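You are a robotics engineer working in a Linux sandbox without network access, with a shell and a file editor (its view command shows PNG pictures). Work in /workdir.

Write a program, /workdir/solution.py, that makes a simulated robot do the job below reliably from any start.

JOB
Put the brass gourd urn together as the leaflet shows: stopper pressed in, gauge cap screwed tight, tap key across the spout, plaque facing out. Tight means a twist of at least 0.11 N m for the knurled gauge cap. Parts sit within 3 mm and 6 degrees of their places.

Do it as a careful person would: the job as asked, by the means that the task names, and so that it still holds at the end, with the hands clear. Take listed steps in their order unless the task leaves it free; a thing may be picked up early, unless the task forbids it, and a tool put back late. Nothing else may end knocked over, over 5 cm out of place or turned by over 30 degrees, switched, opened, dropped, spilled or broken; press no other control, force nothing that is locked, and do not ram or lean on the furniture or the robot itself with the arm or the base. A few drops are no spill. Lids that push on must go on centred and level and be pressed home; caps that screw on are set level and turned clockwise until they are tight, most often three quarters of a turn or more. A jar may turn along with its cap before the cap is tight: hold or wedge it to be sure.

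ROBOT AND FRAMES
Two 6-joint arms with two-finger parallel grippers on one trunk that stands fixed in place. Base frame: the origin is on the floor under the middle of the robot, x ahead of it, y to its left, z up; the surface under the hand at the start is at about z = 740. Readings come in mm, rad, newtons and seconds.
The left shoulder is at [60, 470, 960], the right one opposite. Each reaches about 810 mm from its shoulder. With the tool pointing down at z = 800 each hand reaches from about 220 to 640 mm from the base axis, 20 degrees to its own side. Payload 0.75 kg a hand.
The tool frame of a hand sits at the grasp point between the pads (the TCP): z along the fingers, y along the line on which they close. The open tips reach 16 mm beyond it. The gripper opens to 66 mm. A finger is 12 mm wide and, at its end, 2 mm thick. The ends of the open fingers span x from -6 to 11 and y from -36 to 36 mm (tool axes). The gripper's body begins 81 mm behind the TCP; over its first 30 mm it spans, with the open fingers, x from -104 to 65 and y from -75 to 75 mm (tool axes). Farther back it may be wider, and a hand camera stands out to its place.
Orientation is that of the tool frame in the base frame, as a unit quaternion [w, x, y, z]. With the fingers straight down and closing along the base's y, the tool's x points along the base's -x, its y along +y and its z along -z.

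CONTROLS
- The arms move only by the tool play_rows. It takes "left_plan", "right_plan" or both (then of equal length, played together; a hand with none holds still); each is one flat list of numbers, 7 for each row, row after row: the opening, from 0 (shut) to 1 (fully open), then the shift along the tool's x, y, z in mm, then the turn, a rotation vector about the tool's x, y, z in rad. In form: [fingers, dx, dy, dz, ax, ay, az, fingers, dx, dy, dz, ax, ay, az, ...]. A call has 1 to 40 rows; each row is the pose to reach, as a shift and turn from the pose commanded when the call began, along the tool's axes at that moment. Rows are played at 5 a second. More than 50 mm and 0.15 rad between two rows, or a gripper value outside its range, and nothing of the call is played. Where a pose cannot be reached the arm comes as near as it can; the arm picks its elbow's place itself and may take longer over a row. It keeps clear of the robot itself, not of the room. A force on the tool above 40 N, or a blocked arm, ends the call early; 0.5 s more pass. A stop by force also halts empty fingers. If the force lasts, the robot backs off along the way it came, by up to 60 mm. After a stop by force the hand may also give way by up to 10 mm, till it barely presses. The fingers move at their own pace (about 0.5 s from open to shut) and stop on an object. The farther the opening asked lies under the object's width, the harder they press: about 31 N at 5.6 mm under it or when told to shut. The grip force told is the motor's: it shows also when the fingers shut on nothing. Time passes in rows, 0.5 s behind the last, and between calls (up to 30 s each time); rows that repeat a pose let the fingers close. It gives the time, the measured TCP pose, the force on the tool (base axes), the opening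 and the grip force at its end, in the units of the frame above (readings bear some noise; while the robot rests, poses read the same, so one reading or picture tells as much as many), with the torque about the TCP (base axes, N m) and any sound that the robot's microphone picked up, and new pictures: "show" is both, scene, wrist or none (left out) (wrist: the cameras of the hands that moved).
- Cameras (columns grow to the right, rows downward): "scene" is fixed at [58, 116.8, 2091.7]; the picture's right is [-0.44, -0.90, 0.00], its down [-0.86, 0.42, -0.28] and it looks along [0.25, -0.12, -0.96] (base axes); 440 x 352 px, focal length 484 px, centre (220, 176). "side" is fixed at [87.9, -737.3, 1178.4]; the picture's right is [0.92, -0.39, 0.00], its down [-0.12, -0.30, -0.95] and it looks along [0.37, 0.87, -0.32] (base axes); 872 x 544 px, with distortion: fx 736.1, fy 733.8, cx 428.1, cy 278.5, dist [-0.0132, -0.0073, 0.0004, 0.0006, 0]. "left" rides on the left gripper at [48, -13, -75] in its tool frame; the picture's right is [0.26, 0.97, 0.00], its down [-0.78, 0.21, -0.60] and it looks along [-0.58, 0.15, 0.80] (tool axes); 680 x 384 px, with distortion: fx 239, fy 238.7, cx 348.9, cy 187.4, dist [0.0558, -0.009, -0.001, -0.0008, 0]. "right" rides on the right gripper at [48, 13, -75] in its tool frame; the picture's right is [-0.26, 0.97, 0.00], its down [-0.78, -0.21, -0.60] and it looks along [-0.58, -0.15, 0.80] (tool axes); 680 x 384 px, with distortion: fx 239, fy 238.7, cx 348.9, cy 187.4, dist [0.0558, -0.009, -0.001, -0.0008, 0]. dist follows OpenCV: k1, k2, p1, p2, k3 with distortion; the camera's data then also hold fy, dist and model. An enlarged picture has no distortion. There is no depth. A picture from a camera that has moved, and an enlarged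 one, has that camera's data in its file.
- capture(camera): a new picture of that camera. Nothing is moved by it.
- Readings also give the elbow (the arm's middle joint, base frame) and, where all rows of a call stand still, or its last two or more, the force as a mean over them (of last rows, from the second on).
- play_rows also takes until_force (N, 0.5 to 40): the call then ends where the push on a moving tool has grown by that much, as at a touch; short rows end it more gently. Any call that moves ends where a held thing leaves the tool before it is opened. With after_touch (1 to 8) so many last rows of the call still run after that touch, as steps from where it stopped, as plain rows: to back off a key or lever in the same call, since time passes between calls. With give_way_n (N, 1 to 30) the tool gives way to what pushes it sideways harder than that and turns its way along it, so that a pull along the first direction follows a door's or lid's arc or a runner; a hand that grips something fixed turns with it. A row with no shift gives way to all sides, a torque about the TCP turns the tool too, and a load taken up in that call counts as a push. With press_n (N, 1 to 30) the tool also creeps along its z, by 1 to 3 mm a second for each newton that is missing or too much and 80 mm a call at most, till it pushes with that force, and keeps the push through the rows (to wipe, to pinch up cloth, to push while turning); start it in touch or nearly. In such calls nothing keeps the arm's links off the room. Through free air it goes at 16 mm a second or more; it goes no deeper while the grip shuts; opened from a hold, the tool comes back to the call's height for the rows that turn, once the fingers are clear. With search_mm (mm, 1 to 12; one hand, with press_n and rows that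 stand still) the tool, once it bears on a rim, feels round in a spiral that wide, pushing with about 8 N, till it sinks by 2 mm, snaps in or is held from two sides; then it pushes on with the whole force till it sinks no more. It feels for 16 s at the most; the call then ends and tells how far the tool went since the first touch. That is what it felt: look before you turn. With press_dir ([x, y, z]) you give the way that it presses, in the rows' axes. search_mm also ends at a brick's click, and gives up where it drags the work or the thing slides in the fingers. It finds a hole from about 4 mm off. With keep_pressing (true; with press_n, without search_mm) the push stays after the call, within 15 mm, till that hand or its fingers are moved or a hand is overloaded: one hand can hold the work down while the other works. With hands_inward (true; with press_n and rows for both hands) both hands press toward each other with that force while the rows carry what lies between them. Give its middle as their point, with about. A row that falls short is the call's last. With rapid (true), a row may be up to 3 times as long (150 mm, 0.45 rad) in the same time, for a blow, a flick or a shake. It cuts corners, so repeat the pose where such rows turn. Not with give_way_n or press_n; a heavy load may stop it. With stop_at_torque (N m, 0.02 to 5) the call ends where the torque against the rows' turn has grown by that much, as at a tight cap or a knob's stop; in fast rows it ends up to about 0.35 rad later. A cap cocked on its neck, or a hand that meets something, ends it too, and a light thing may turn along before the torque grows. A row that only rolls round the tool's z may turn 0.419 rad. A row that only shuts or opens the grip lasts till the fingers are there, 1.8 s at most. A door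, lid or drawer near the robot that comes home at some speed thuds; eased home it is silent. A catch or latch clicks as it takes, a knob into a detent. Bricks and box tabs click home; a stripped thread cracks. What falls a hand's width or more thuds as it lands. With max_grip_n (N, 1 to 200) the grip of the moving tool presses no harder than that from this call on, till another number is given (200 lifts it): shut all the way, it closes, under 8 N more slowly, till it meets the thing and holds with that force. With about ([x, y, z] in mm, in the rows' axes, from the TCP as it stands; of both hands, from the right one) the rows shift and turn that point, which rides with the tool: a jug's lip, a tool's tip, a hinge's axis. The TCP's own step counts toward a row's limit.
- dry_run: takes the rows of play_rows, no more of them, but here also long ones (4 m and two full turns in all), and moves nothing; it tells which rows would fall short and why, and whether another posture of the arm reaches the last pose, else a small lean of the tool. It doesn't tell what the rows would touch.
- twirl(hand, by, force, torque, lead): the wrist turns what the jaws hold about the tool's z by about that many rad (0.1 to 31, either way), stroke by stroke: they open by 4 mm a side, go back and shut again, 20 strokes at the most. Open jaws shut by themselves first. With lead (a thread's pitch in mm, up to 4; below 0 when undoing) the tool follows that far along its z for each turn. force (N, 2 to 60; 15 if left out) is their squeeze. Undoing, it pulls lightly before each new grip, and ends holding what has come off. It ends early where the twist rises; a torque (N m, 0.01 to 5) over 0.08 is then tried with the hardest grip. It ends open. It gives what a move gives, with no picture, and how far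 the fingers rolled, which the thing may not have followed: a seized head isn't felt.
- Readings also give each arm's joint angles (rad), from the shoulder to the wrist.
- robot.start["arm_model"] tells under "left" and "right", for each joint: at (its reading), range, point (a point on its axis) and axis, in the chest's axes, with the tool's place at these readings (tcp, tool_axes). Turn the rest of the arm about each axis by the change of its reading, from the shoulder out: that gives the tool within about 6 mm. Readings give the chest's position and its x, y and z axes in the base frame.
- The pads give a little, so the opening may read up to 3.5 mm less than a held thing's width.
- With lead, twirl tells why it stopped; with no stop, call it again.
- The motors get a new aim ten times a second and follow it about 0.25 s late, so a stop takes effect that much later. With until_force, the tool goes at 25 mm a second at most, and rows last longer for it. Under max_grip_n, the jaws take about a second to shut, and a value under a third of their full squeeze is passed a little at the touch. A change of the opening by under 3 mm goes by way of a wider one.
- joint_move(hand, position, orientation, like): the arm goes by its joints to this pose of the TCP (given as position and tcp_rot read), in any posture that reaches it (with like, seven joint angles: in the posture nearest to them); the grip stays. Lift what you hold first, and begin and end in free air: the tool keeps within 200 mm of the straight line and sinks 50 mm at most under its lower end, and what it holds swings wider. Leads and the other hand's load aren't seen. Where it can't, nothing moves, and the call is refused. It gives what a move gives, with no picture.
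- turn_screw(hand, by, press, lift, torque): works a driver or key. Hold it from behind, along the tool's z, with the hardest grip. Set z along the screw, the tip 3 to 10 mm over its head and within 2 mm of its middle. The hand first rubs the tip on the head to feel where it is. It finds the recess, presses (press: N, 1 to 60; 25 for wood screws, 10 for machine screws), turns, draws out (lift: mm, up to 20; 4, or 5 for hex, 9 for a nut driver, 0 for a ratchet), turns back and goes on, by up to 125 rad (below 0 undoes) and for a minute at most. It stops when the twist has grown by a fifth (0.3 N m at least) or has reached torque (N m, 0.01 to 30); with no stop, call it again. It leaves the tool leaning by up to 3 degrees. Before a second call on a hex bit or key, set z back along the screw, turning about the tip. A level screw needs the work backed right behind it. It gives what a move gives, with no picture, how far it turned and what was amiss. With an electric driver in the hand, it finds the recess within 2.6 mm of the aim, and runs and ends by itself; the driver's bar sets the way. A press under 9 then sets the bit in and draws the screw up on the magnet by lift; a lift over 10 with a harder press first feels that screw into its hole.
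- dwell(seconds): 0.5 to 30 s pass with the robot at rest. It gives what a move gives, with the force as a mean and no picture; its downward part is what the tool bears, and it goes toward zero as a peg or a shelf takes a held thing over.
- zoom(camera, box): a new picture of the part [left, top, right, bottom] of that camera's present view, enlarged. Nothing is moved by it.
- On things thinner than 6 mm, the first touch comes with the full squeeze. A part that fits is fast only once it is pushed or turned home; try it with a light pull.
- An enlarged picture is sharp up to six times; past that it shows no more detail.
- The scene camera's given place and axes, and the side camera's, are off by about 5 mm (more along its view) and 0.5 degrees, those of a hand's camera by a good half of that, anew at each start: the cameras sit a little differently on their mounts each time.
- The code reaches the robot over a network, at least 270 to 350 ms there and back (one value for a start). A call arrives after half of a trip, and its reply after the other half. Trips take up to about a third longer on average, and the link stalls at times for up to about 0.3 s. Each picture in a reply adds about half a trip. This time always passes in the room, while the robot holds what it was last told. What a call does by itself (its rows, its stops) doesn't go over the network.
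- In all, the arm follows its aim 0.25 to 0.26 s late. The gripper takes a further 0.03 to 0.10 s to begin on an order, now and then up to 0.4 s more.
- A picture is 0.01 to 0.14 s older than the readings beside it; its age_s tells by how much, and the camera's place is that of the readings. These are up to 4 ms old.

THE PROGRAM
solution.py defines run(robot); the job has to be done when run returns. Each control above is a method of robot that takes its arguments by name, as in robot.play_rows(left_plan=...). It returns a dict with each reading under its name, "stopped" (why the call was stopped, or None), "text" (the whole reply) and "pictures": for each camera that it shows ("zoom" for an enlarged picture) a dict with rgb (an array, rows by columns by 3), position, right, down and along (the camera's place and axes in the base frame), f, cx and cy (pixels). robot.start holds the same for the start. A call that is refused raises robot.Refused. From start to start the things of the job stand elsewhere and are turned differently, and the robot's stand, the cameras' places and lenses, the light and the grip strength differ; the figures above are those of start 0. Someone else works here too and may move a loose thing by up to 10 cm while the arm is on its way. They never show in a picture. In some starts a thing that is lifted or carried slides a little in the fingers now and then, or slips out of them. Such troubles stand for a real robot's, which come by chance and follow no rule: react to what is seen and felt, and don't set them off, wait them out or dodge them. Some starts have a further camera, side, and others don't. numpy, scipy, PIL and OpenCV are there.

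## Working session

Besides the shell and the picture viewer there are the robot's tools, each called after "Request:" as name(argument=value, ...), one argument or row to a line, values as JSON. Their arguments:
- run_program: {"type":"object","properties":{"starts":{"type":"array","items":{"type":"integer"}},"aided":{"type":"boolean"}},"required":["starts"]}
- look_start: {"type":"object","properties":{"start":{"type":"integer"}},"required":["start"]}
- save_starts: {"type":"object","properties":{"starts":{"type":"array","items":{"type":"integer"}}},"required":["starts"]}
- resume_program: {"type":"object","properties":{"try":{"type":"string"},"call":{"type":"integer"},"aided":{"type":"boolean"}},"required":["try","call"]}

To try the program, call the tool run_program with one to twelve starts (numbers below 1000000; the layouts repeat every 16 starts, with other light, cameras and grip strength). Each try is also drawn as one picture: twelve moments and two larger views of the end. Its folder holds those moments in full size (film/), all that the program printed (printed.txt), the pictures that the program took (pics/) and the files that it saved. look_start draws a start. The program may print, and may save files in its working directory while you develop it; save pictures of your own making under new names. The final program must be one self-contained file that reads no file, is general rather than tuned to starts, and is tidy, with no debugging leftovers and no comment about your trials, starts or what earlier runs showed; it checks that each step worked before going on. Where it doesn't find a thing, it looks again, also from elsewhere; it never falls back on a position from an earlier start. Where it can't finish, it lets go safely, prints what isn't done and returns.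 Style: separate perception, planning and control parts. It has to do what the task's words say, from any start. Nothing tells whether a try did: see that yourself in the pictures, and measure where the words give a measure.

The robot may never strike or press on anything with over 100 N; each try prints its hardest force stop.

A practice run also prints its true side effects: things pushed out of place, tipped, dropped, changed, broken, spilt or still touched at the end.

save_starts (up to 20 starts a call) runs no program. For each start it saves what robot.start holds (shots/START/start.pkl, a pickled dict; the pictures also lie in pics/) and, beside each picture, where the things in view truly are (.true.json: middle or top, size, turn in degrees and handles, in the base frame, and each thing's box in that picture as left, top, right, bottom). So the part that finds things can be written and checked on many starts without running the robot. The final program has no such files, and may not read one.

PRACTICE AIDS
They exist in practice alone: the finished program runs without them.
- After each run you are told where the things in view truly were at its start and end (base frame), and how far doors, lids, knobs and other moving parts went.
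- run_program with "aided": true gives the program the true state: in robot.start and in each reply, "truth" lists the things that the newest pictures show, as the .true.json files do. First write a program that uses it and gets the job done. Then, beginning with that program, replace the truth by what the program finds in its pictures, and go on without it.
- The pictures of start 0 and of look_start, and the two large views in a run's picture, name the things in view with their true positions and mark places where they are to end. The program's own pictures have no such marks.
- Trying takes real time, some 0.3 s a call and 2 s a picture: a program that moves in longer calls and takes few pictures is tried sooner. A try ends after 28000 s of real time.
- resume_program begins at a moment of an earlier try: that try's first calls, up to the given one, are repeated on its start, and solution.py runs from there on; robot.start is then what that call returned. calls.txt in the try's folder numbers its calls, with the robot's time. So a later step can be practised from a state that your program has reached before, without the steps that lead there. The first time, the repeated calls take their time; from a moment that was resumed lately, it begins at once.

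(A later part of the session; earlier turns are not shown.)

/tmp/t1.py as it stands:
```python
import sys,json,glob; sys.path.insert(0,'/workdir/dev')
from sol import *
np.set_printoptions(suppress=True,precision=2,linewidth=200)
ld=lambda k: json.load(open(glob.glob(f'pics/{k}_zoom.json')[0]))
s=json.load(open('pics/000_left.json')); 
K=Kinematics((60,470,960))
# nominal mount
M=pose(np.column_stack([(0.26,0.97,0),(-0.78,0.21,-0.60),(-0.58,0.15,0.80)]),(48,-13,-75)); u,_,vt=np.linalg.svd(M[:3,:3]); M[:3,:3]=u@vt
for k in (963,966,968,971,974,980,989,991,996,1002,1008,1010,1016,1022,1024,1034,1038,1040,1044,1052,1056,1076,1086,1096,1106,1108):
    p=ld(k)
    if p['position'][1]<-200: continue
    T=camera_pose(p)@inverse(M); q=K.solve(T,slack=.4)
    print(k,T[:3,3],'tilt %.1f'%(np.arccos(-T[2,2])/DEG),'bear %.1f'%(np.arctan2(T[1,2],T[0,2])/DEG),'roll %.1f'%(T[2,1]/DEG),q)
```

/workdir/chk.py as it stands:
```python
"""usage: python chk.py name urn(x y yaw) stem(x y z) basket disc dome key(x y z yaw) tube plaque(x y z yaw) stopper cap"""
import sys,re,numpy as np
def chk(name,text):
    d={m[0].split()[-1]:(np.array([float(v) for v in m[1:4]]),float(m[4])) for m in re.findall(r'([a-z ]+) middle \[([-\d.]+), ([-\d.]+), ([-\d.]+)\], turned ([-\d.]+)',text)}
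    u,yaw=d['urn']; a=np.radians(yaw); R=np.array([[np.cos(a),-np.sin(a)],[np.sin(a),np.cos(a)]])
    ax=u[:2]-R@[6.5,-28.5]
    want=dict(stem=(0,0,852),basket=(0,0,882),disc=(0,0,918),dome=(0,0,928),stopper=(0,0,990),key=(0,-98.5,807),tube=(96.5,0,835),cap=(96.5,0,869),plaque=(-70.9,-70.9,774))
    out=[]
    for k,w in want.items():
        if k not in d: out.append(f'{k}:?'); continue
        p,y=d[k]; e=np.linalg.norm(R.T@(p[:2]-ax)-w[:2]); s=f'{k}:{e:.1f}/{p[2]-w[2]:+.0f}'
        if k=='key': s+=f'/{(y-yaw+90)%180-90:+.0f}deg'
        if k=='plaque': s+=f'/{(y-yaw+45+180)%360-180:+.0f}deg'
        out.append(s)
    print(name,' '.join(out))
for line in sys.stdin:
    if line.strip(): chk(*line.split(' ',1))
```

View /workdir/runs/061_start331/film.png

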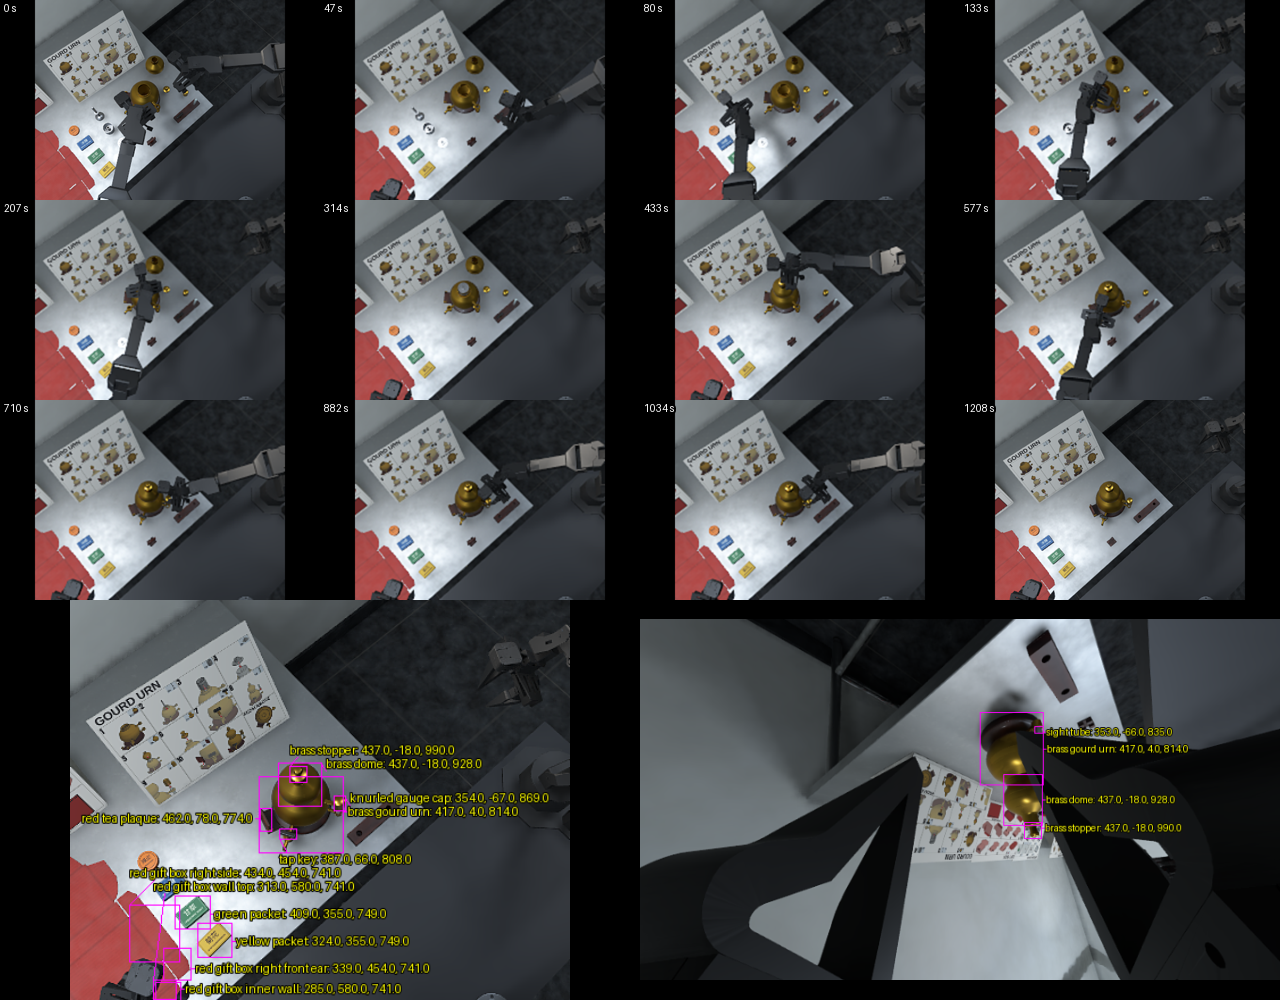

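Request:
run_program(
  starts=[332,333,334,335],
)

```text
start 332: the program ran to its end; ended at 1262 s after 602 calls; force stops 0; side effects: ur dome on the floor; picture: runs/062_start332/film.png
truly, at the start (base frame, mm): brass gourd urn middle [487.0, 113.0, 814.0], turned -87.0 degrees; riser stem middle [547.0, 314.0, 822.0], turned -135.0 degrees; herb basket middle [322.0, 83.0, 767.0], turned -102.0 degrees; spreader disc middle [457.0, 287.0, 748.0], turned 33.0 degrees; brass dome middle [590.0, -100.0, 792.0], turned 85.0 degrees; tap key middle [334.0, -25.0, 767.0], turned -90.0 degrees; sight tube middle [334.0, -125.0, 789.0], turned 90.0 degrees; red tea plaque middle [334.0, 160.0, 766.0], turned -90.0 degrees; brass stopper middle [451.0, -105.0, 759.0], turned -2.0 degrees; knurled gauge cap middle [402.0, -42.0, 758.0], turned -4.0 degrees; yellow packet middle [374.0, 405.0, 749.0], turned -86.0 degrees; green packet middle [459.0, 405.0, 749.0], turned -90.0 degrees
truly, at the end (base frame, mm): brass gourd urn middle [574.0, 134.0, 814.0], turned -86.0 degrees; riser stem middle [602.0, 142.0, 852.0], turned -148.0 degrees; herb basket middle [603.0, 142.0, 882.0], turned -119.0 degrees; spreader disc middle [603.0, 141.0, 918.0], turned -27.0 degrees; brass dome middle [533.0, -1785.0, 52.0], turned 74.0 degrees; tap key middle [334.0, -25.0, 767.0], turned -90.0 degrees; sight tube middle [334.0, -125.0, 789.0], turned 90.0 degrees; red tea plaque middle [334.0, 160.0, 766.0], turned -90.0 degrees; brass stopper middle [451.0, -105.0, 759.0], turned -2.0 degrees; knurled gauge cap middle [402.0, -42.0, 758.0], turned -4.0 degrees; yellow packet middle [374.0, 405.0, 749.0], turned -86.0 degrees; red gift box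 right front ear middle [389.0, 504.0, 741.0], turned to -0.0 degrees (shut 90.0, open 0.0); green packet middle [459.0, 405.0, 749.0], turned -90.0 degrees; red gift box inner wall middle [335.0, 630.0, 741.0], turned to -0.0 degrees (shut 90.0, open 0.0); red gift box wall top middle [363.0, 630.0, 741.0], turned to -0.0 degrees (shut 90.0, open 0.0); red gift box right side middle [484.0, 504.0, 741.0], turned to 0.0 degrees (shut 90.0, open 0.0)
truly, parts that move: red gift box right front ear turns from 90 (shut) to 0 (open) degrees: -0 at the start, -0 to -0 on the way, -0 at the end; red gift box inner wall turns from 90 (shut) to 0 (open) degrees: -0 at the start, -0 to -0 on the way, -0 at the end; red gift box right side turns from 90 (shut) to 0 (open) degrees: 0 at the start, 0 to 0 on the way, 0 at the end; red gift box wall top turns from 90 (shut) to 0 (open) degrees: -0 at the start, -0 to -0 on the way, -0 at the end; red gift box right back ear turns from 90 (shut) to 0 (open) degrees: 0 at the start, 0 to 0 on the way, 0 at the end
Setback: stopped in row 10 (right hand): the held thing left the tool; the commanded pose is now the measured one
Setback: the fingers missed the dome
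Setback: the dome cannot be set down as it is held
Setback: stopped in row 4 (right hand): the held thing left the tool; the commanded pose is now the measured one
Giving up: the dome is nowhere to be seen
Not done: dome, stopper, key, tube, cap, plaque

start 333: the program ran to its end; ended at 1027 s after 596 calls; force stops 0; side effects: none; picture: runs/062_start333/film.png
truly, at the start (base frame, mm): brass gourd urn middle [428.0, 3.0, 814.0], turned -93.0 degrees; riser stem middle [326.0, 193.0, 822.0], turned -138.0 degrees; herb basket middle [464.0, 164.0, 767.0], turned 155.0 degrees; spreader disc middle [421.0, 265.0, 748.0], turned -71.0 degrees; brass dome middle [480.0, -179.0, 792.0], turned -180.0 degrees; tap key middle [284.0, -75.0, 767.0], turned -90.0 degrees; sight tube middle [284.0, -175.0, 789.0], turned 90.0 degrees; red tea plaque middle [284.0, 110.0, 766.0], turned -90.0 degrees; brass stopper middle [592.0, -42.0, 759.0], turned -72.0 degrees; knurled gauge cap middle [384.0, -205.0, 758.0], turned -45.0 degrees; yellow packet middle [324.0, 355.0, 749.0], turned -86.0 degrees; green packet middle [409.0, 355.0, 749.0], turned -90.0 degrees; blue packet middle [494.0, 355.0, 749.0], turned -94.0 degrees; red gift box right front ear middle [339.0, 454.0, 741.0], turned to -0.0 degrees (shut 90.0, open 0.0); orange tin middle [579.0, 360.0, 749.0], turned -90.0 degrees
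truly, at the end (base frame, mm): brass gourd urn middle [425.0, -3.0, 814.0], turned -102.0 degrees; riser stem middle [455.0, -4.0, 852.0], turned 149.0 degrees; herb basket middle [455.0, -4.0, 882.0], turned 131.0 degrees; spreader disc middle [455.0, -4.0, 918.0], turned -125.0 degrees; brass dome middle [455.0, -3.0, 928.0], turned -152.0 degrees; tap key middle [359.0, 18.0, 808.0], turned 79.0 degrees; sight tube middle [434.0, -98.0, 835.0], turned -74.0 degrees; red tea plaque middle [401.0, 80.0, 774.0], turned -147.0 degrees; brass stopper middle [455.0, -3.0, 990.0], turned -141.0 degrees; knurled gauge cap middle [434.0, -97.0, 869.0], turned -25.0 degrees; yellow packet middle [324.0, 355.0, 749.0], turned -86.0 degrees; red gift box right front ear middle [339.0, 454.0, 741.0], turned to -0.0 degrees (shut 90.0, open 0.0); green packet middle [409.0, 355.0, 749.0], turned -90.0 degrees; red gift box right side middle [434.0, 454.0, 741.0], turned to 0.0 degrees (shut 90.0, open 0.0); red gift box inner wall middle [285.0, 580.0, 741.0], turned to -0.0 degrees (shut 90.0, open 0.0); red gift box wall top middle [313.0, 580.0, 741.0], turned to -0.0 degrees (shut 90.0, open 0.0)
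truly, parts that move: red gift box right front ear turns from 90 (shut) to 0 (open) degrees: -0 at the start, -0 to -0 on the way, -0 at the end; red gift box inner wall turns from 90 (shut) to 0 (open) degrees: -0 at the start, -0 to -0 on the way, -0 at the end; red gift box wall top turns from 90 (shut) to 0 (open) degrees: -0 at the start, -0 to -0 on the way, -0 at the end; red gift box right side turns from 90 (shut) to 0 (open) degrees: 0 at the start, 0 to 0 on the way, 0 at the end; red gift box right back ear turns from 90 (shut) to 0 (open) degrees: 0 at the start, 0 to 0 on the way, 0 at the end
The urn is put together.

start 334: the program ran to its end; ended at 1354 s after 738 calls; force stops 0; side effects: none; picture: runs/062_start334/film.png
truly, at the start (base frame, mm): brass gourd urn middle [467.0, 37.0, 814.0], turned 91.0 degrees; riser stem middle [437.0, 254.0, 822.0], turned -90.0 degrees; herb basket middle [512.0, 209.0, 767.0], turned 108.0 degrees; spreader disc middle [311.0, 180.0, 748.0], turned 10.0 degrees; brass dome middle [550.0, -165.0, 792.0], turned 174.0 degrees; tap key middle [284.0, -75.0, 767.0], turned -90.0 degrees; sight tube middle [284.0, -175.0, 789.0], turned 90.0 degrees; red tea plaque middle [284.0, 110.0, 766.0], turned -90.0 degrees; brass stopper middle [446.0, -192.0, 759.0], turned 169.0 degrees; knurled gauge cap middle [347.0, -133.0, 758.0], turned -31.0 degrees; yellow packet middle [324.0, 355.0, 749.0], turned -86.0 degrees; green packet middle [409.0, 355.0, 749.0], turned -90.0 degrees
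truly, at the end (base frame, mm): brass gourd urn middle [484.0, -10.0, 814.0], turned 75.0 degrees; riser stem middle [455.0, -9.0, 852.0], turned -115.0 degrees; herb basket middle [455.0, -9.0, 882.0], turned 83.0 degrees; spreader disc middle [455.0, -9.0, 918.0], turned -36.0 degrees; brass dome middle [454.0, -9.0, 928.0], turned -129.0 degrees; tap key middle [549.0, -34.0, 807.0], turned -105.0 degrees; sight tube middle [480.0, 83.0, 835.0], turned 24.0 degrees; red tea plaque middle [506.0, -94.0, 774.0], turned 30.0 degrees; brass stopper middle [454.0, -9.0, 990.0], turned 127.0 degrees; knurled gauge cap middle [479.0, 84.0, 869.0], turned 93.0 degrees; yellow packet middle [324.0, 355.0, 749.0], turned -86.0 degrees; red gift box right front ear middle [339.0, 454.0, 741.0], turned to -0.0 degrees (shut 90.0, open 0.0); green packet middle [409.0, 355.0, 749.0], turned -90.0 degrees; red gift box inner wall middle [285.0, 580.0, 741.0], turned to -0.0 degrees (shut 90.0, open 0.0); red gift box wall top middle [313.0, 580.0, 741.0], turned to -0.0 degrees (shut 90.0, open 0.0); red gift box right side middle [434.0, 454.0, 741.0], turned to 0.0 degrees (shut 90.0, open 0.0)
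truly, parts that move: red gift box right front ear turns from 90 (shut) to 0 (open) degrees: -0 at the start, -0 to -0 on the way, -0 at the end; red gift box inner wall turns from 90 (shut) to 0 (open) degrees: -0 at the start, -0 to -0 on the way, -0 at the end; red gift box wall top turns from 90 (shut) to 0 (open) degrees: -0 at the start, -0 to -0 on the way, -0 at the end; red gift box right side turns from 90 (shut) to 0 (open) degrees: 0 at the start, 0 to 0 on the way, 0 at the end; red gift box right back ear turns from 90 (shut) to 0 (open) degrees: 0 at the start, 0 to 0 on the way, 0 at the end
The urn is put together.

start 335: the program ran to its end; ended at 1192 s after 677 calls; force stops 0; side effects: none; picture: runs/062_start335/film.png
truly, at the start (base frame, mm): brass gourd urn middle [500.0, 66.0, 814.0], turned -91.0 degrees; riser stem middle [546.0, 273.0, 822.0], turned 7.0 degrees; herb basket middle [468.0, 253.0, 767.0], turned 36.0 degrees; spreader disc middle [381.0, 264.0, 748.0], turned -85.0 degrees; brass dome middle [579.0, -111.0, 792.0], turned 94.0 degrees; tap key middle [334.0, -25.0, 767.0], turned -90.0 degrees; sight tube middle [334.0, -125.0, 789.0], turned 90.0 degrees; red tea plaque middle [334.0, 160.0, 766.0], turned -90.0 degrees; brass stopper middle [398.0, -99.0, 759.0], turned 148.0 degrees; knurled gauge cap middle [396.0, -157.0, 758.0], turned 74.0 degrees; yellow packet middle [374.0, 405.0, 749.0], turned -86.0 degrees; green packet middle [459.0, 405.0, 749.0], turned -90.0 degrees
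truly, at the end (base frame, mm): brass gourd urn middle [496.0, 62.0, 814.0], turned -98.0 degrees; riser stem middle [524.0, 65.0, 852.0], turned -62.0 degrees; herb basket middle [524.0, 65.0, 882.0], turned -54.0 degrees; spreader disc middle [524.0, 65.0, 918.0], turned -35.0 degrees; brass dome middle [525.0, 64.0, 928.0], turned 46.0 degrees; tap key middle [428.0, 78.0, 807.0], turned -97.0 degrees; sight tube middle [511.0, -30.0, 835.0], turned 16.0 degrees; red tea plaque middle [465.0, 143.0, 774.0], turned -143.0 degrees; brass stopper middle [525.0, 64.0, 990.0], turned 150.0 degrees; knurled gauge cap middle [512.0, -31.0, 869.0], turned -167.0 degrees; yellow packet middle [374.0, 405.0, 749.0], turned -86.0 degrees; red gift box right front ear middle [389.0, 504.0, 741.0], turned to -0.0 degrees (shut 90.0, open 0.0); green packet middle [459.0, 405.0, 749.0], turned -90.0 degrees; red gift box inner wall middle [335.0, 630.0, 741.0], turned to -0.0 degrees (shut 90.0, open 0.0); red gift box wall top middle [362.0, 630.0, 741.0], turned to -0.0 degrees (shut 90.0, open 0.0); red gift box right side middle [484.0, 504.0, 741.0], turned to 0.0 degrees (shut 90.0, open 0.0)
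truly, parts that move: red gift box right front ear turns from 90 (shut) to 0 (open) degrees: -0 at the start, -0 to -0 on the way, -0 at the end; red gift box inner wall turns from 90 (shut) to 0 (open) degrees: -0 at the start, -0 to -0 on the way, -0 at the end; red gift box wall top turns from 90 (shut) to 0 (open) degrees: -0 at the start, -0 to -0 on the way, -0 at the end; red gift box right side turns from 90 (shut) to 0 (open) degrees: 0 at the start, 0 to 0 on the way, 0 at the end; red gift box right back ear turns from 90 (shut) to 0 (open) degrees: 0 at the start, 0 to 0 on the way, 0 at the end
Setback: the urn has been moved
The urn is put together.
```

```bash
cd /workdir; python chk.py <<'E'
333 brass gourd urn middle [425.0, -3.0, 814.0], turned -102.0 degrees; riser stem middle [455.0, -4.0, 852.0], turned 149.0 degrees; herb basket middle [455.0, -4.0, 882.0], turned 131.0 degrees; spreader disc middle [455.0, -4.0, 918.0], turned -125.0 degrees; brass dome middle [455.0, -3.0, 928.0], turned -152.0 degrees; tap key middle [359.0, 18.0, 808.0], turned 79.0 degrees; sight tube middle [434.0, -98.0, 835.0], turned -74.0 degrees; red tea plaque middle [401.0, 80.0, 774.0], turned -147.0 degrees; brass stopper middle [455.0, -3.0, 990.0], turned -141.0 degrees; knurled gauge cap middle [434.0, -97.0, 869.0], turned -25.0 degrees
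334 brass gourd urn middle [484.0, -10.0, 814.0], turned 75.0 degrees; riser stem middle [455.0, -9.0, 852.0], turned -115.0 degrees; herb basket middle [455.0, -9.0, 882.0], turned 83.0 degrees; spreader disc middle [455.0, -9.0, 918.0], turned -36.0 degrees; brass dome middle [454.0, -9.0, 928.0], turned -129.0 degrees; tap key middle [549.0, -34.0, 807.0], turned -105.0 degrees; sight tube middle [480.0, 83.0, 835.0], turned 24.0 degrees; red tea plaque middle [506.0, -94.0, 774.0], turned 30.0 degrees; brass stopper middle [454.0, -9.0, 990.0], turned 127.0 degrees; knurled gauge cap middle [479.0, 84.0, 869.0], turned 93.0 degrees
335 brass gourd urn middle [496.0, 62.0, 814.0], turned -98.0 degrees; riser stem middle [524.0, 65.0, 852.0], turned -62.0 degrees; herb basket middle [524.0, 65.0, 882.0], turned -54.0 degrees; spreader disc middle [524.0, 65.0, 918.0], turned -35.0 degrees; brass dome middle [525.0, 64.0, 928.0], turned 46.0 degrees; tap key middle [428.0, 78.0, 807.0], turned -97.0 degrees; sight tube middle [511.0, -30.0, 835.0], turned 16.0 degrees; red tea plaque middle [465.0, 143.0, 774.0], turned -143.0 degrees; brass stopper middle [525.0, 64.0, 990.0], turned 150.0 degrees; knurled gauge cap middle [512.0, -31.0, 869.0], turned -167.0 degrees
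E
cd runs/062_start332; ls | head -30; ls pics | wc -l; cut -c1-150 calls.txt | awk 'NR>=1' | grep -n -i "left the tool\|dwell" | head -40; head -5 calls.txt | cut -c1-300; cat /tmp/t3.py
```

```text
333 stem:1.6/+0 basket:1.6/+0 disc:1.6/+0 dome:0.9/+0 stopper:0.9/+0 key:1.1/+1/+1deg tube:1.1/+0 cap:0.2/+0 plaque:2.1/+0/+0deg
334 stem:0.2/+0 basket:0.2/+0 disc:0.2/+0 dome:0.8/+0 stopper:0.8/+0 key:1.0/+0/+0deg tube:1.3/+0 cap:0.8/+0 plaque:2.0/+0/+0deg
335 stem:1.2/+0 basket:1.2/+0 disc:1.2/+0 dome:0.5/+0 stopper:0.5/+0 key:0.5/+0/+1deg tube:1.3/+0 cap:0.3/+0 plaque:1.6/+0/+0deg
calls.txt
film
film.png
pics
printed.txt
solution.py
484
226:226 344.9 s dwell
227:227 346.5 s dwell
340:340 633.4 s dwell
341:341 634.9 s dwell
392:392 743.5 s dwell
393:393 745.1 s dwell
396:396 751.0 s dwell
397:397 752.5 s dwell
599:599 1253.4 s dwell
600:600 1255.0 s dwell
1 4.6 s play_rows
2 5.8 s joint_move
3 10.7 s play_rows
4 11.9 s joint_move
5 12.3 s capture
exec(open('/tmp/t1.py').read().split('for k in')[0])
import sys
fs=sorted(glob.glob('pics/*.json'),key=lambda f:int(f.split('/')[1].split('_')[0])); fs=[f for f in fs if not f.startswith('pics/000')]
calls=[l.split() for l in open('calls.txt')]
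pc={c[0]:f for c,f in zip([c for c in calls if c[3] in('zoom','capture')],fs)}
t0=0; s=''
for c in calls[int(sys.argv[1]):int(sys.argv[2])]:
    s+= f'[{pc[c[0]][5:].split("_")[0]}] ' if c[0] in pc else f'{float(c[1])-t0:.1f} '; t0=float(c[1])
print(s)
```

View /workdir/runs/062_start332/film.png

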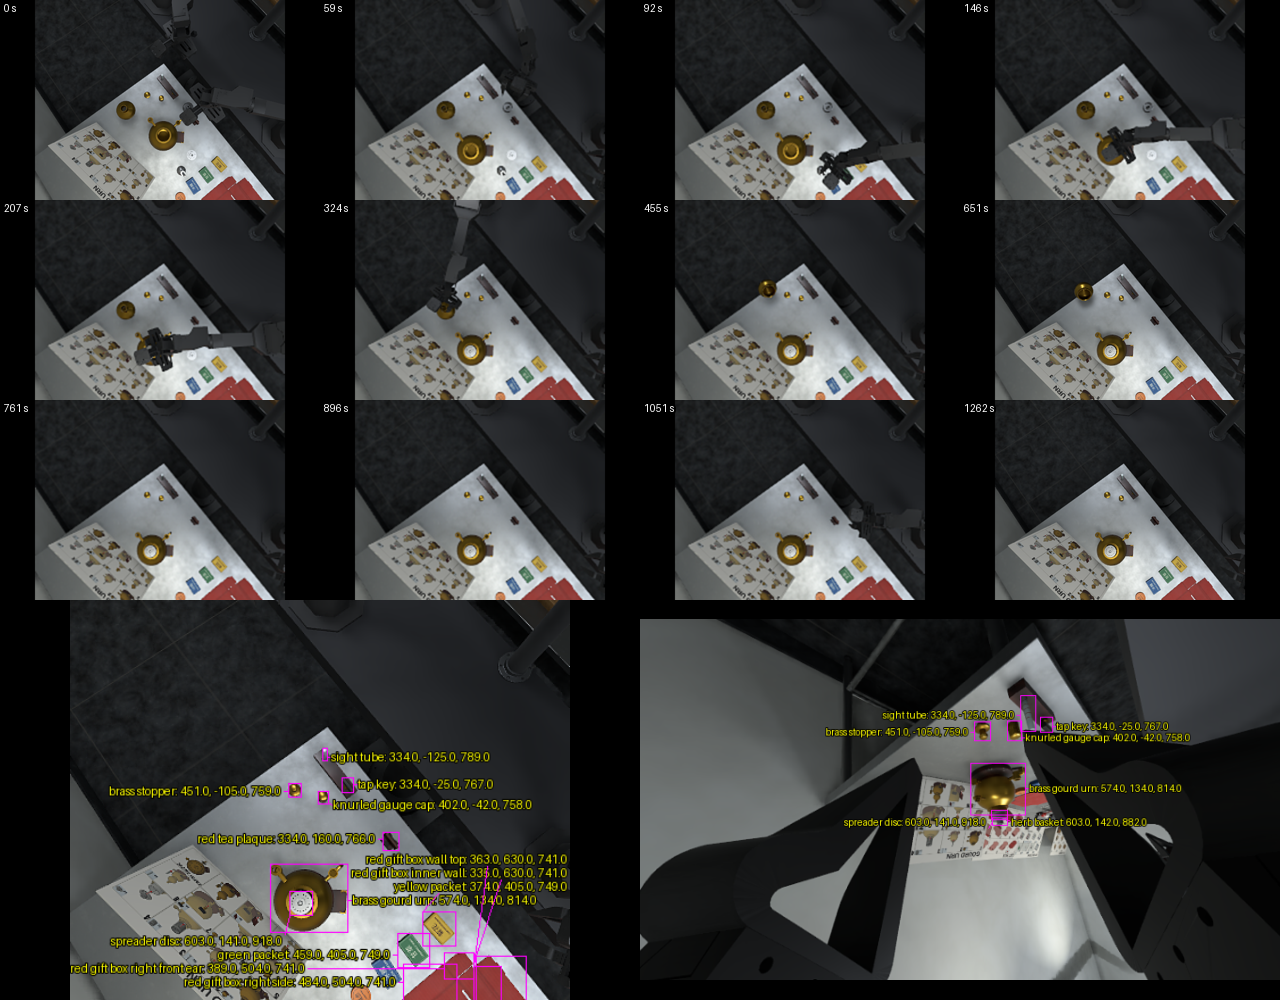

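```bash
cd /workdir; wc -l src/*; grep -n "cannot be set down" -r src; cd runs/062_start332; python /tmp/t3.py 195 410
```

```text
   322 src/a_geometry.py
   206 src/b_models.py
    72 src/c_kinematics.py
   189 src/d_belief.py
   259 src/e_vision.py
   471 src/f_eyes.py
   496 src/g_planning.py
   211 src/h_control.py
   349 src/i_handling.py
   333 src/j_job.py
  2908 total
src/i_handling.py:283:            raise Setback(f"the {thing.name} cannot be set down as it is held")
296.0 [229] 2.0 1.7 [232] 1.7 1.3 [236] 2.7 1.9 [239] [240] 3.1 4.8 1.2 5.2 [246] [247] 2.1 1.4 [250] 2.5 [252] 1.6 1.4 1.8 1.9 [257] [258] 3.3 1.5 1.6 1.7 6.0 1.2 [266] [267] [268] [269] [270] [271] [272] [273] [274] [275] [276] [277] [278] 8.6 [280] 9.0 1.1 3.7 [285] 4.7 1.1 6.7 [289] 7.6 1.2 3.3 [294] 5.7 [296] 5.3 1.2 3.9 [300] [302] 3.3 [304] [305] 4.5 [307] [308] 3.1 [310] 4.3 [312] 6.0 1.2 4.3 [317] 5.8 1.2 3.7 [321] 4.2 1.1 5.2 [326] 5.6 1.1 4.7 [330] 5.1 1.1 4.2 [334] 6.4 1.1 3.3 [339] 3.6 1.1 4.7 [343] 5.2 1.1 4.7 [347] 4.9 1.3 3.7 [352] 5.4 1.2 5.8 [356] 9.3 1.2 3.9 [361] 4.8 1.1 6.8 [365] 15.0 1.2 6.1 [370] [371] 2.5 [373] 1.7 5.1 [376] [377] [378] 1.7 1.4 1.3 1.7 2.0 1.5 1.5 2.1 2.1 2.1 2.1 6.2 1.1 [393] [394] [395] [396] [397] [398] [399] [400] [401] [402] [403] [404] [405] 8.3 [407] 8.2 1.1 4.0 [411] 4.8 1.2 6.8 [416] 13.9 1.1 6.3 [420] [421] 2.5 1.4 1.4 [426] 1.7 1.3 5.1 [430] 2.1 1.2 1.7 3.1 [435] [436] [437] [438] 1.8 1.6 2.6 1.8 1.5 1.5 1.9 6.2 1.2 [449] [450] [451] [452] [453] [454] [455] [456] [457] [458] 
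```

```bash
cd /workdir; cat src/i_handling.py
```

```text
# ======================================================================
# Control II: picking, setting down and turning, each checked by eye
# ======================================================================

CAP_GRIP_FORCE = 28             # N: the pads slip at well over twice the twist that is asked for
CAP_LEAD = 1.35 / (2 * np.pi)   # mm per rad
CAP_LOW = 1.7                   # mm above its seat: from here on the cap may come tight
FIRM_TWIST = 0.22               # N m, with the wrist's friction
LOW_STROKE = -80 * DEG          # over a longer stroke, a tight cap works its way out of the pads


class Setback(Exception):
    """A step did not work out; the job goes on from a new look at the things."""


@dataclass
class Thread:
    """How far the cap has been screwed since it was set on."""
    turned: float = 0.0         # mm along the thread
    turned_low: float = 0.0     # of that, close to the seat
    firm_strokes: int = 0       # how many of the last strokes it has resisted there

    def note(self, angle, low, firm):
        self.turned -= CAP_LEAD * angle
        self.turned_low -= low * CAP_LEAD * angle
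        self.firm_strokes = self.firm_strokes + 1 if low and firm else 0

    def tight(self):
        return (self.firm_strokes >= 3 or self.turned_low > 1.7 * CAP_LOW) and self.turned > PARTS["cap"].proud + 0.3


class Handling:
    def __init__(self, robot):
        self.eyes = Eyes(robot)
        self.planner, self.things, self.urn = Planner(self.eyes), self.eyes.things, self.eyes.things["urn"]
        self.arms = {hand: Arm(robot, hand) for hand in self.eyes.hands.values()}
        self.misfits = 0        # how often the held part has failed to go in
        self.thread = Thread()

    def other(self, hand):
        return next(other for other in self.arms if other is not hand)

    def seat(self, part):
        return self.urn.pose @ part.seat

    def height_of(self, part):
        """How far the part is above its seat."""
        return (inverse(self.seat(part)) @ self.things[part.name].pose)[2, 3]

    def askew(self, part):
        """Whether the part is perched on its mouth."""
        thing = self.things[part.name]
        return bool(part.perches) and thing.parent is self.urn and lean(thing.pose) > 6 * DEG

    # ---------------------------------------------------------------- moving about

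    def go(self, hand, T):
        """Takes the tool to T through free air, with the other arm out of the way."""
        self.rest(self.other(hand))
        self.follow(hand, T)

    def follow(self, hand, T):
        stations = self.planner.route(hand, T)
        if stations is None:
            raise Setback(f"the {hand.name} hand has no free way")
        self.arms[hand].travel(stations, pace=0.7 if hand.held else 1.0)

    def rest(self, hand):
        if np.linalg.norm((hand.pose - rest_pose(hand))[:3, 3]) > 35:
            self.follow(hand, rest_pose(hand))
            self.arms[hand].reset_aim()

    def align(self, hand, T, point, within=0.7, turned=1.3 * DEG):
        """Brings the tool to the nearby pose T, exactly for `point` (tool's axes). Tells how far off it was."""
        arm, goal = self.arms[hand], apply(T, point)
        way = np.linalg.norm((goal - apply(hand.pose, point)) * (1, 1, 0.5))
        if np.linalg.norm(to_six(inverse(T) @ hand.pose)[3:]) > turned:
            stay = max(apply(hand.pose, point)[2] - goal[2], 2)
            q = hand.joints_for(raised(T, stay), slack=0.15)
            if q is None:
                raise Setback(f"the {hand.name} hand does not reach")
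            arm.travel([q], pace=0.4)
            way += 3
        if np.linalg.norm(arm.settle(point, goal, within)) > arm.BLOCKED:
            raise Setback(f"the {hand.name} hand is held up")
        return way

    def lift(self, hand, height):
        self.arms[hand].slide(PAD, apply(hand.pose, PAD) + height * UP, step=6)

    def see(self, hand, *things, about=None, twice=False, needed=True):
        """Measures the things with the hand's camera, and with the other hand's where that fails or `twice`
        asks for it. Tells whether the first shows, which it has to if `needed`; the others may be hidden."""
        points = things[0].cloud() if about is None else np.vstack([things[0].cloud(), about])
        seen = self.eyes.look(hand, things, points)
        for watcher, zoom in ((self.other(hand), points), (hand, None)):
            if seen[0] and False not in seen and (watcher is hand or not (twice or None in seen)):
                break
            again = self.eyes.look(watcher, things, zoom, distant=watcher is not hand)
            seen = [first or (first if second is None else second) for first, second in zip(seen, again)]
        for thing, shows in zip(things, seen):
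            if shows is False or (shows is None and needed and thing is things[0]):
                thing.doubts += 1
                raise Setback(f"the {thing.name} is not where it should be")
        if self.urn in self.eyes.astray():
            raise Setback("the urn has been moved")
        return seen[0]

    # ---------------------------------------------------------------- gripping

    def overhang(self, thing, T):
        """How far the thing, with what it carries, rises above the pads of a tool at T."""
        off = apply(thing.pose, self.eyes.laden(thing).cloud) - apply(T, PAD)
        return off[np.hypot(off[:, 0], off[:, 1]) < 26, 2].max(initial=0)

    def reach_for(self, thing, hold):
        """Puts the open fingers round the thing."""
        hand, arm = hold.hand, self.arms[hold.hand]
        clear = self.overhang(thing, thing.pose @ hold.grasp) + 17
        if abs(hand.opening - hold.grip.opening) > 2:
            arm.jaws(hold.grip.opening)
        self.go(hand, raised(thing.pose @ hold.grasp, clear + 14))
        spare = (hold.grip.opening - hold.grip.width) / 2
        for attempt in range(4):
            shows = self.see(hand, thing, twice=attempt == 0, needed=attempt > 0)   # at first it may be out of frame
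            if self.align(hand, raised(thing.pose @ hold.grasp, clear), PAD, within=min(spare / 4, 1.5)) < 4 and shows:
                break
        arm.slide(PAD, apply(thing.pose @ hold.grasp, PAD) + 1.5 * UP, touching=True)
        self.close_in(thing, hold)

    def close_in(self, thing, hold):
        """Centres the open fingers, which are already round the thing."""
        self.see(hold.hand, thing)
        miss = self.arms[hold.hand].settle(PAD, apply(thing.pose @ hold.grasp, PAD) + 0.5 * UP, within=1.0, tries=5)
        if np.linalg.norm(miss) > 4.5:
            raise Setback(f"the fingers do not get round the {thing.name}")

    def pinch(self, thing, hold, force=200):
        width = self.arms[hold.hand].jaws(0, force)
        if not hold.grip.width - 6 < width < hold.grip.width + 3:
            self.arms[hold.hand].jaws(hold.grip.opening)
            thing.doubts += 1
            raise Setback(f"the fingers missed the {thing.name}")

    def pick(self, part, hold):
        thing, hand = self.things[part.name], hold.hand
        out, askew = self.way_out(part, hold.grip), self.askew(part)
        lies = not (askew or upright(thing.pose))
        self.reach_for(thing, hold)
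        self.pinch(thing, hold)
        self.eyes.gripped(thing, hand, hold.grip)
        self.misfits = 0
        if askew:
            self.straighten(hand, part)
        self.lift(hand, out + 18)
        hand.strain()
        if lies:
            self.regain(hand)
        self.see(hand, thing, twice=True)

    def straighten(self, hand, part):
        """Sets a part that was perched askew upright over its mouth, so that it drags nothing along as it rises."""
        thing, over = hand.held, apply(self.seat(part), (part.mouths[-1].height + 4) * UP)
        righted = rot(lean(thing.pose) * unit(np.cross(thing.pose[:3, 2], UP))) @ thing.pose[:3, :3]
        self.lift(hand, 4)
        self.align(hand, pose(righted, over) @ inverse(thing.local), thing.local[:3, 3])

    def way_out(self, part, grip):
        """How far the part has to rise to be free of what it stands in, or to hang free."""
        thing = self.things[part.name]
        if thing.parent is self.urn:
            return max(part.mouths[0].height - self.height_of(part), 0)
        return 18 if isinstance(thing.parent, Thing) else 0 if upright(thing.pose) else min(0.5 * grip.height, 40)

    def regain(self, hand):
        """Finds out how the held thing hangs if it may have swung far about the pads."""
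        thing, pads = hand.held, hand.pose @ shift(*PAD)
        guesses = [Guess(pads @ pose(rot_y(angle)) @ inverse(pads) @ thing.pose, -abs(angle))
                   for angle in np.arange(-96, 97, 12) * DEG]
        for watcher in (hand, self.other(hand)):
            view = self.eyes.from_hand(watcher, np.vstack([apply(guess.pose, thing.shape.cloud) for guess in guesses]))
            self.eyes.weigh(view, thing, guesses)
            del guesses[4:]
        if guesses[0].rating > 3:
            thing.put(hand, guesses[0].pose, sigmas(1.5, 1.5, 2, 2), about=shift(*thing.middle()))
            self.eyes.dangling(hand)

    def release(self, hand, in_urn=False):
        thing = hand.held
        self.arms[hand].jaws(hand.grip.opening)
        self.eyes.released(hand, in_urn)
        self.withdraw(hand, thing)

    def withdraw(self, hand, thing):
        """Takes the open fingers up off the thing, and looks how it stands."""
        self.lift(hand, self.overhang(thing, hand.pose) + 20)
        if thing.known:
            self.see(hand, thing, *[self.urn] * (thing.parent is self.urn), twice=True)

    # ---------------------------------------------------------------- setting down

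    def watch(self, hand, place, guides, twice=False):
        self.see(hand, hand.held, *guides, about=ball(place[:3, 3], 30), twice=twice)

    def hover(self, hand, aim, guides=()):
        """Brings the held thing's foot exactly to the pose that `aim` gives after each look."""
        thing = hand.held
        for _ in range(5):
            self.watch(hand, aim(), guides, twice=bool(guides))
            T = aim() @ inverse(thing.local)
            if self.planner.would_touch(hand, T):
                self.misfit(thing, "sits askew in the fingers")
            if self.align(hand, T, thing.local[:3, 3]) < 2.5:
                return

    def misfit(self, thing, how):
        self.misfits, thing.doubts = self.misfits + 1, thing.doubts + 1
        raise Setback(f"the {thing.name} {how}")

    def lower(self, hand, aim, height, guides=(), led=False, beyond=0.0):
        """Lowers the held thing to `height` above the pose that `aim` gives. Tells how much higher it stays."""
        thing, arm = hand.held, self.arms[hand]
        steered = np.array([0, 0, hand.grip.height if led else 0])
        while True:
            above = thing.pose[2, 3] - aim()[2, 3] - height
            stage = above - 24 if above > 36 else 6 if above > 12 else -beyond
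            arm.sink(apply(thing.local, steered), aim()[:3, 3] + steered + (height + stage) * UP)
            hand.strain(0.7)
            self.watch(hand, aim(), guides)
            left = thing.pose[2, 3] - aim()[2, 3] - height
            if stage <= 0 or left > stage + 4:
                return left

    def insert(self, hand, part):
        """Guides the held part through its mouths down to its seat."""
        thing = hand.held
        way = self.planner.way_in(hand, part, hand.grip, self.seat(part))
        if way is None:
            raise Setback(f"the {part.name} cannot be put in as it is held")

        def aim_for(mouth, aside=np.zeros(3)):
            T, guide = shift(*aside) @ self.seat(part) @ way, self.things[mouth.guide]
            if guide is not self.urn:
                T[:2, 3] += (apply(guide.pose, (0, 0, guide.shape.high[2])) - self.seat(part)[:3, 3])[:2]
            return T

        self.go(hand, raised(aim_for(part.mouths[0]), part.mouths[0].height + 22) @ inverse(thing.local))
        for mouth, following in itertools.zip_longest(part.mouths, part.mouths[1:]):
            guides = [self.things[mouth.guide]]
            for attempt in range(5):
                aim = partial(aim_for, mouth, 1.6 * (attempt > 1) * rot_z(2.1 * attempt)[0])
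                self.hover(hand, lambda: raised(aim(), mouth.height + 4), guides)
                inside = max(mouth.height - 5, part.proud)
                through = self.lower(hand, aim, inside, guides, beyond=1.5) < min(mouth.height - inside - 1.5, 3)
                if through and following:
                    through = self.lower(hand, aim, following.height + 6, guides, mouth.snug) < 4
                elif through:
                    enough = np.clip((mouth.height - part.proud) / 4, 1.8, 3)
                    through = (part.rickety and self.lower(hand, aim, 0.5, guides, mouth.snug) < 1.5
                               or self.lower(hand, aim, part.proud, guides, mouth.snug, beyond=2.5) < enough)
                if through:
                    break
                self.lift(hand, max(aim()[2, 3] + mouth.height + 6 - thing.pose[2, 3], 3))
                hand.strain()
            else:
                self.misfit(thing, "does not go in")

    def press(self, hand):
        """Pushes the held stopper down, harder and harder; tells whether it snapped in."""
        arm, foot = self.arms[hand], hand.held.local[:3, 3]
        for force in (6, 11, 17, 24):
            if "snap" not in arm.heard:
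                arm.bear(foot, -force * UP)
        arm.bear(foot, -1.0 * UP)
        hand.strain()
        return "snap" in arm.heard

    def set_aside(self, hand, spot):
        """Sets the held part down on the table."""
        thing = hand.held
        way = self.planner.way_in(hand, loose(PARTS[thing.name]), hand.grip, spot)
        if way is None:
            raise Setback(f"the {thing.name} cannot be set down as it is held")
        self.go(hand, raised(spot @ way, 20) @ inverse(thing.local))
        self.eyes.dangling(hand)
        self.hover(hand, lambda: raised(spot @ way, 10))
        self.lower(hand, lambda: spot @ way, 0, beyond=3)
        self.release(hand)

    # ---------------------------------------------------------------- turning

    def swing(self, hand, T, axis, start, end, pace=0.6):
        """Takes the tool through the poses T turned from angle to angle about the upright through `axis`."""
        angles = np.linspace(start, end, int(abs(end - start) / (6 * DEG)) + 2)[1:]
        stations = [hand.joints_for(shift(*axis) @ spin(angle) @ shift(*-axis) @ T, slack=0.15) for angle in angles]
        stations = list(itertools.takewhile(lambda q: q is not None, stations))
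        if stations:
            self.arms[hand].travel(stations, pace, touching=True)

    def tow(self, hold, path):
        """Takes the urn along the path by one of its fittings. It has to be searched for afterwards."""
        hand = hold.hand
        self.reach_for(self.urn, hold)
        self.pinch(self.urn, hold)
        try:
            self.arms[hand].haul([T @ inverse(path[0]) @ hand.pose for T in path])
        finally:
            self.eyes.stand(self.urn, levelled(hand.pose @ inverse(hold.grasp)), 8, 8)
            self.urn.doubts = 2
        self.arms[hand].jaws(hold.grip.opening)
        self.lift(hand, self.overhang(self.urn, hand.pose) + 25)

    def wring(self, hold):
        """One clockwise stroke on the cap, cut short once it resists. Gives the angle gone and the highest twist."""
        hand, twists = hold.hand, []
        T, axis = raised(hand.pose, -1.0), self.things["cap"].pose[:3, 3]
        low = self.height_of(PARTS["cap"]) < CAP_LOW
        turn, step = (max(hold.turn, LOW_STROKE), 22 * DEG) if low else (hold.turn, 65 * DEG)
        angles = np.linspace(0, turn, int(abs(turn) / step) + 2)
        for start, end in zip(angles, angles[1:]):
            self.swing(hand, T, axis, start, end)
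            twists.append(self.arms[hand].twist())
            if np.sum(np.array(twists) > FIRM_TWIST) >= 2:
                break
        return end, max(twists)

    def screw_cap(self):
        """Turns the cap, stroke by stroke, until it is down on its collar and resists; tells whether it got there."""
        part, cap = PARTS["cap"], self.things["cap"]
        hold = self.planner.stroke(self.planner.poses())
        if hold.hand is None:
            raise Setback("no hand can turn the cap")
        hand, thread, before = hold.hand, self.thread, self.thread.turned
        self.reach_for(cap, hold)
        while True:
            self.pinch(cap, hold, CAP_GRIP_FORCE)
            angle, twist = self.wring(hold)
            self.arms[hand].jaws(hold.grip.opening)
            self.eyes.wrung(hand, 3 if twist > FIRM_TWIST else 1)
            if twist > FIRM_TWIST:
                self.see(hand, cap, self.urn, twice=True)
            height = self.height_of(part)
            thread.note(angle, height < CAP_LOW, twist > FIRM_TWIST)
            if thread.tight() or height > max(CAP_LOW, part.proud + 1.5 - 0.6 * (thread.turned - before)):
                break
            self.swing(hand, cap.pose @ hold.grasp, cap.pose[:3, 3], angle, 0, pace=1.0)
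            self.close_in(cap, hold)
        self.withdraw(hand, cap)
        return thread.tight()
```

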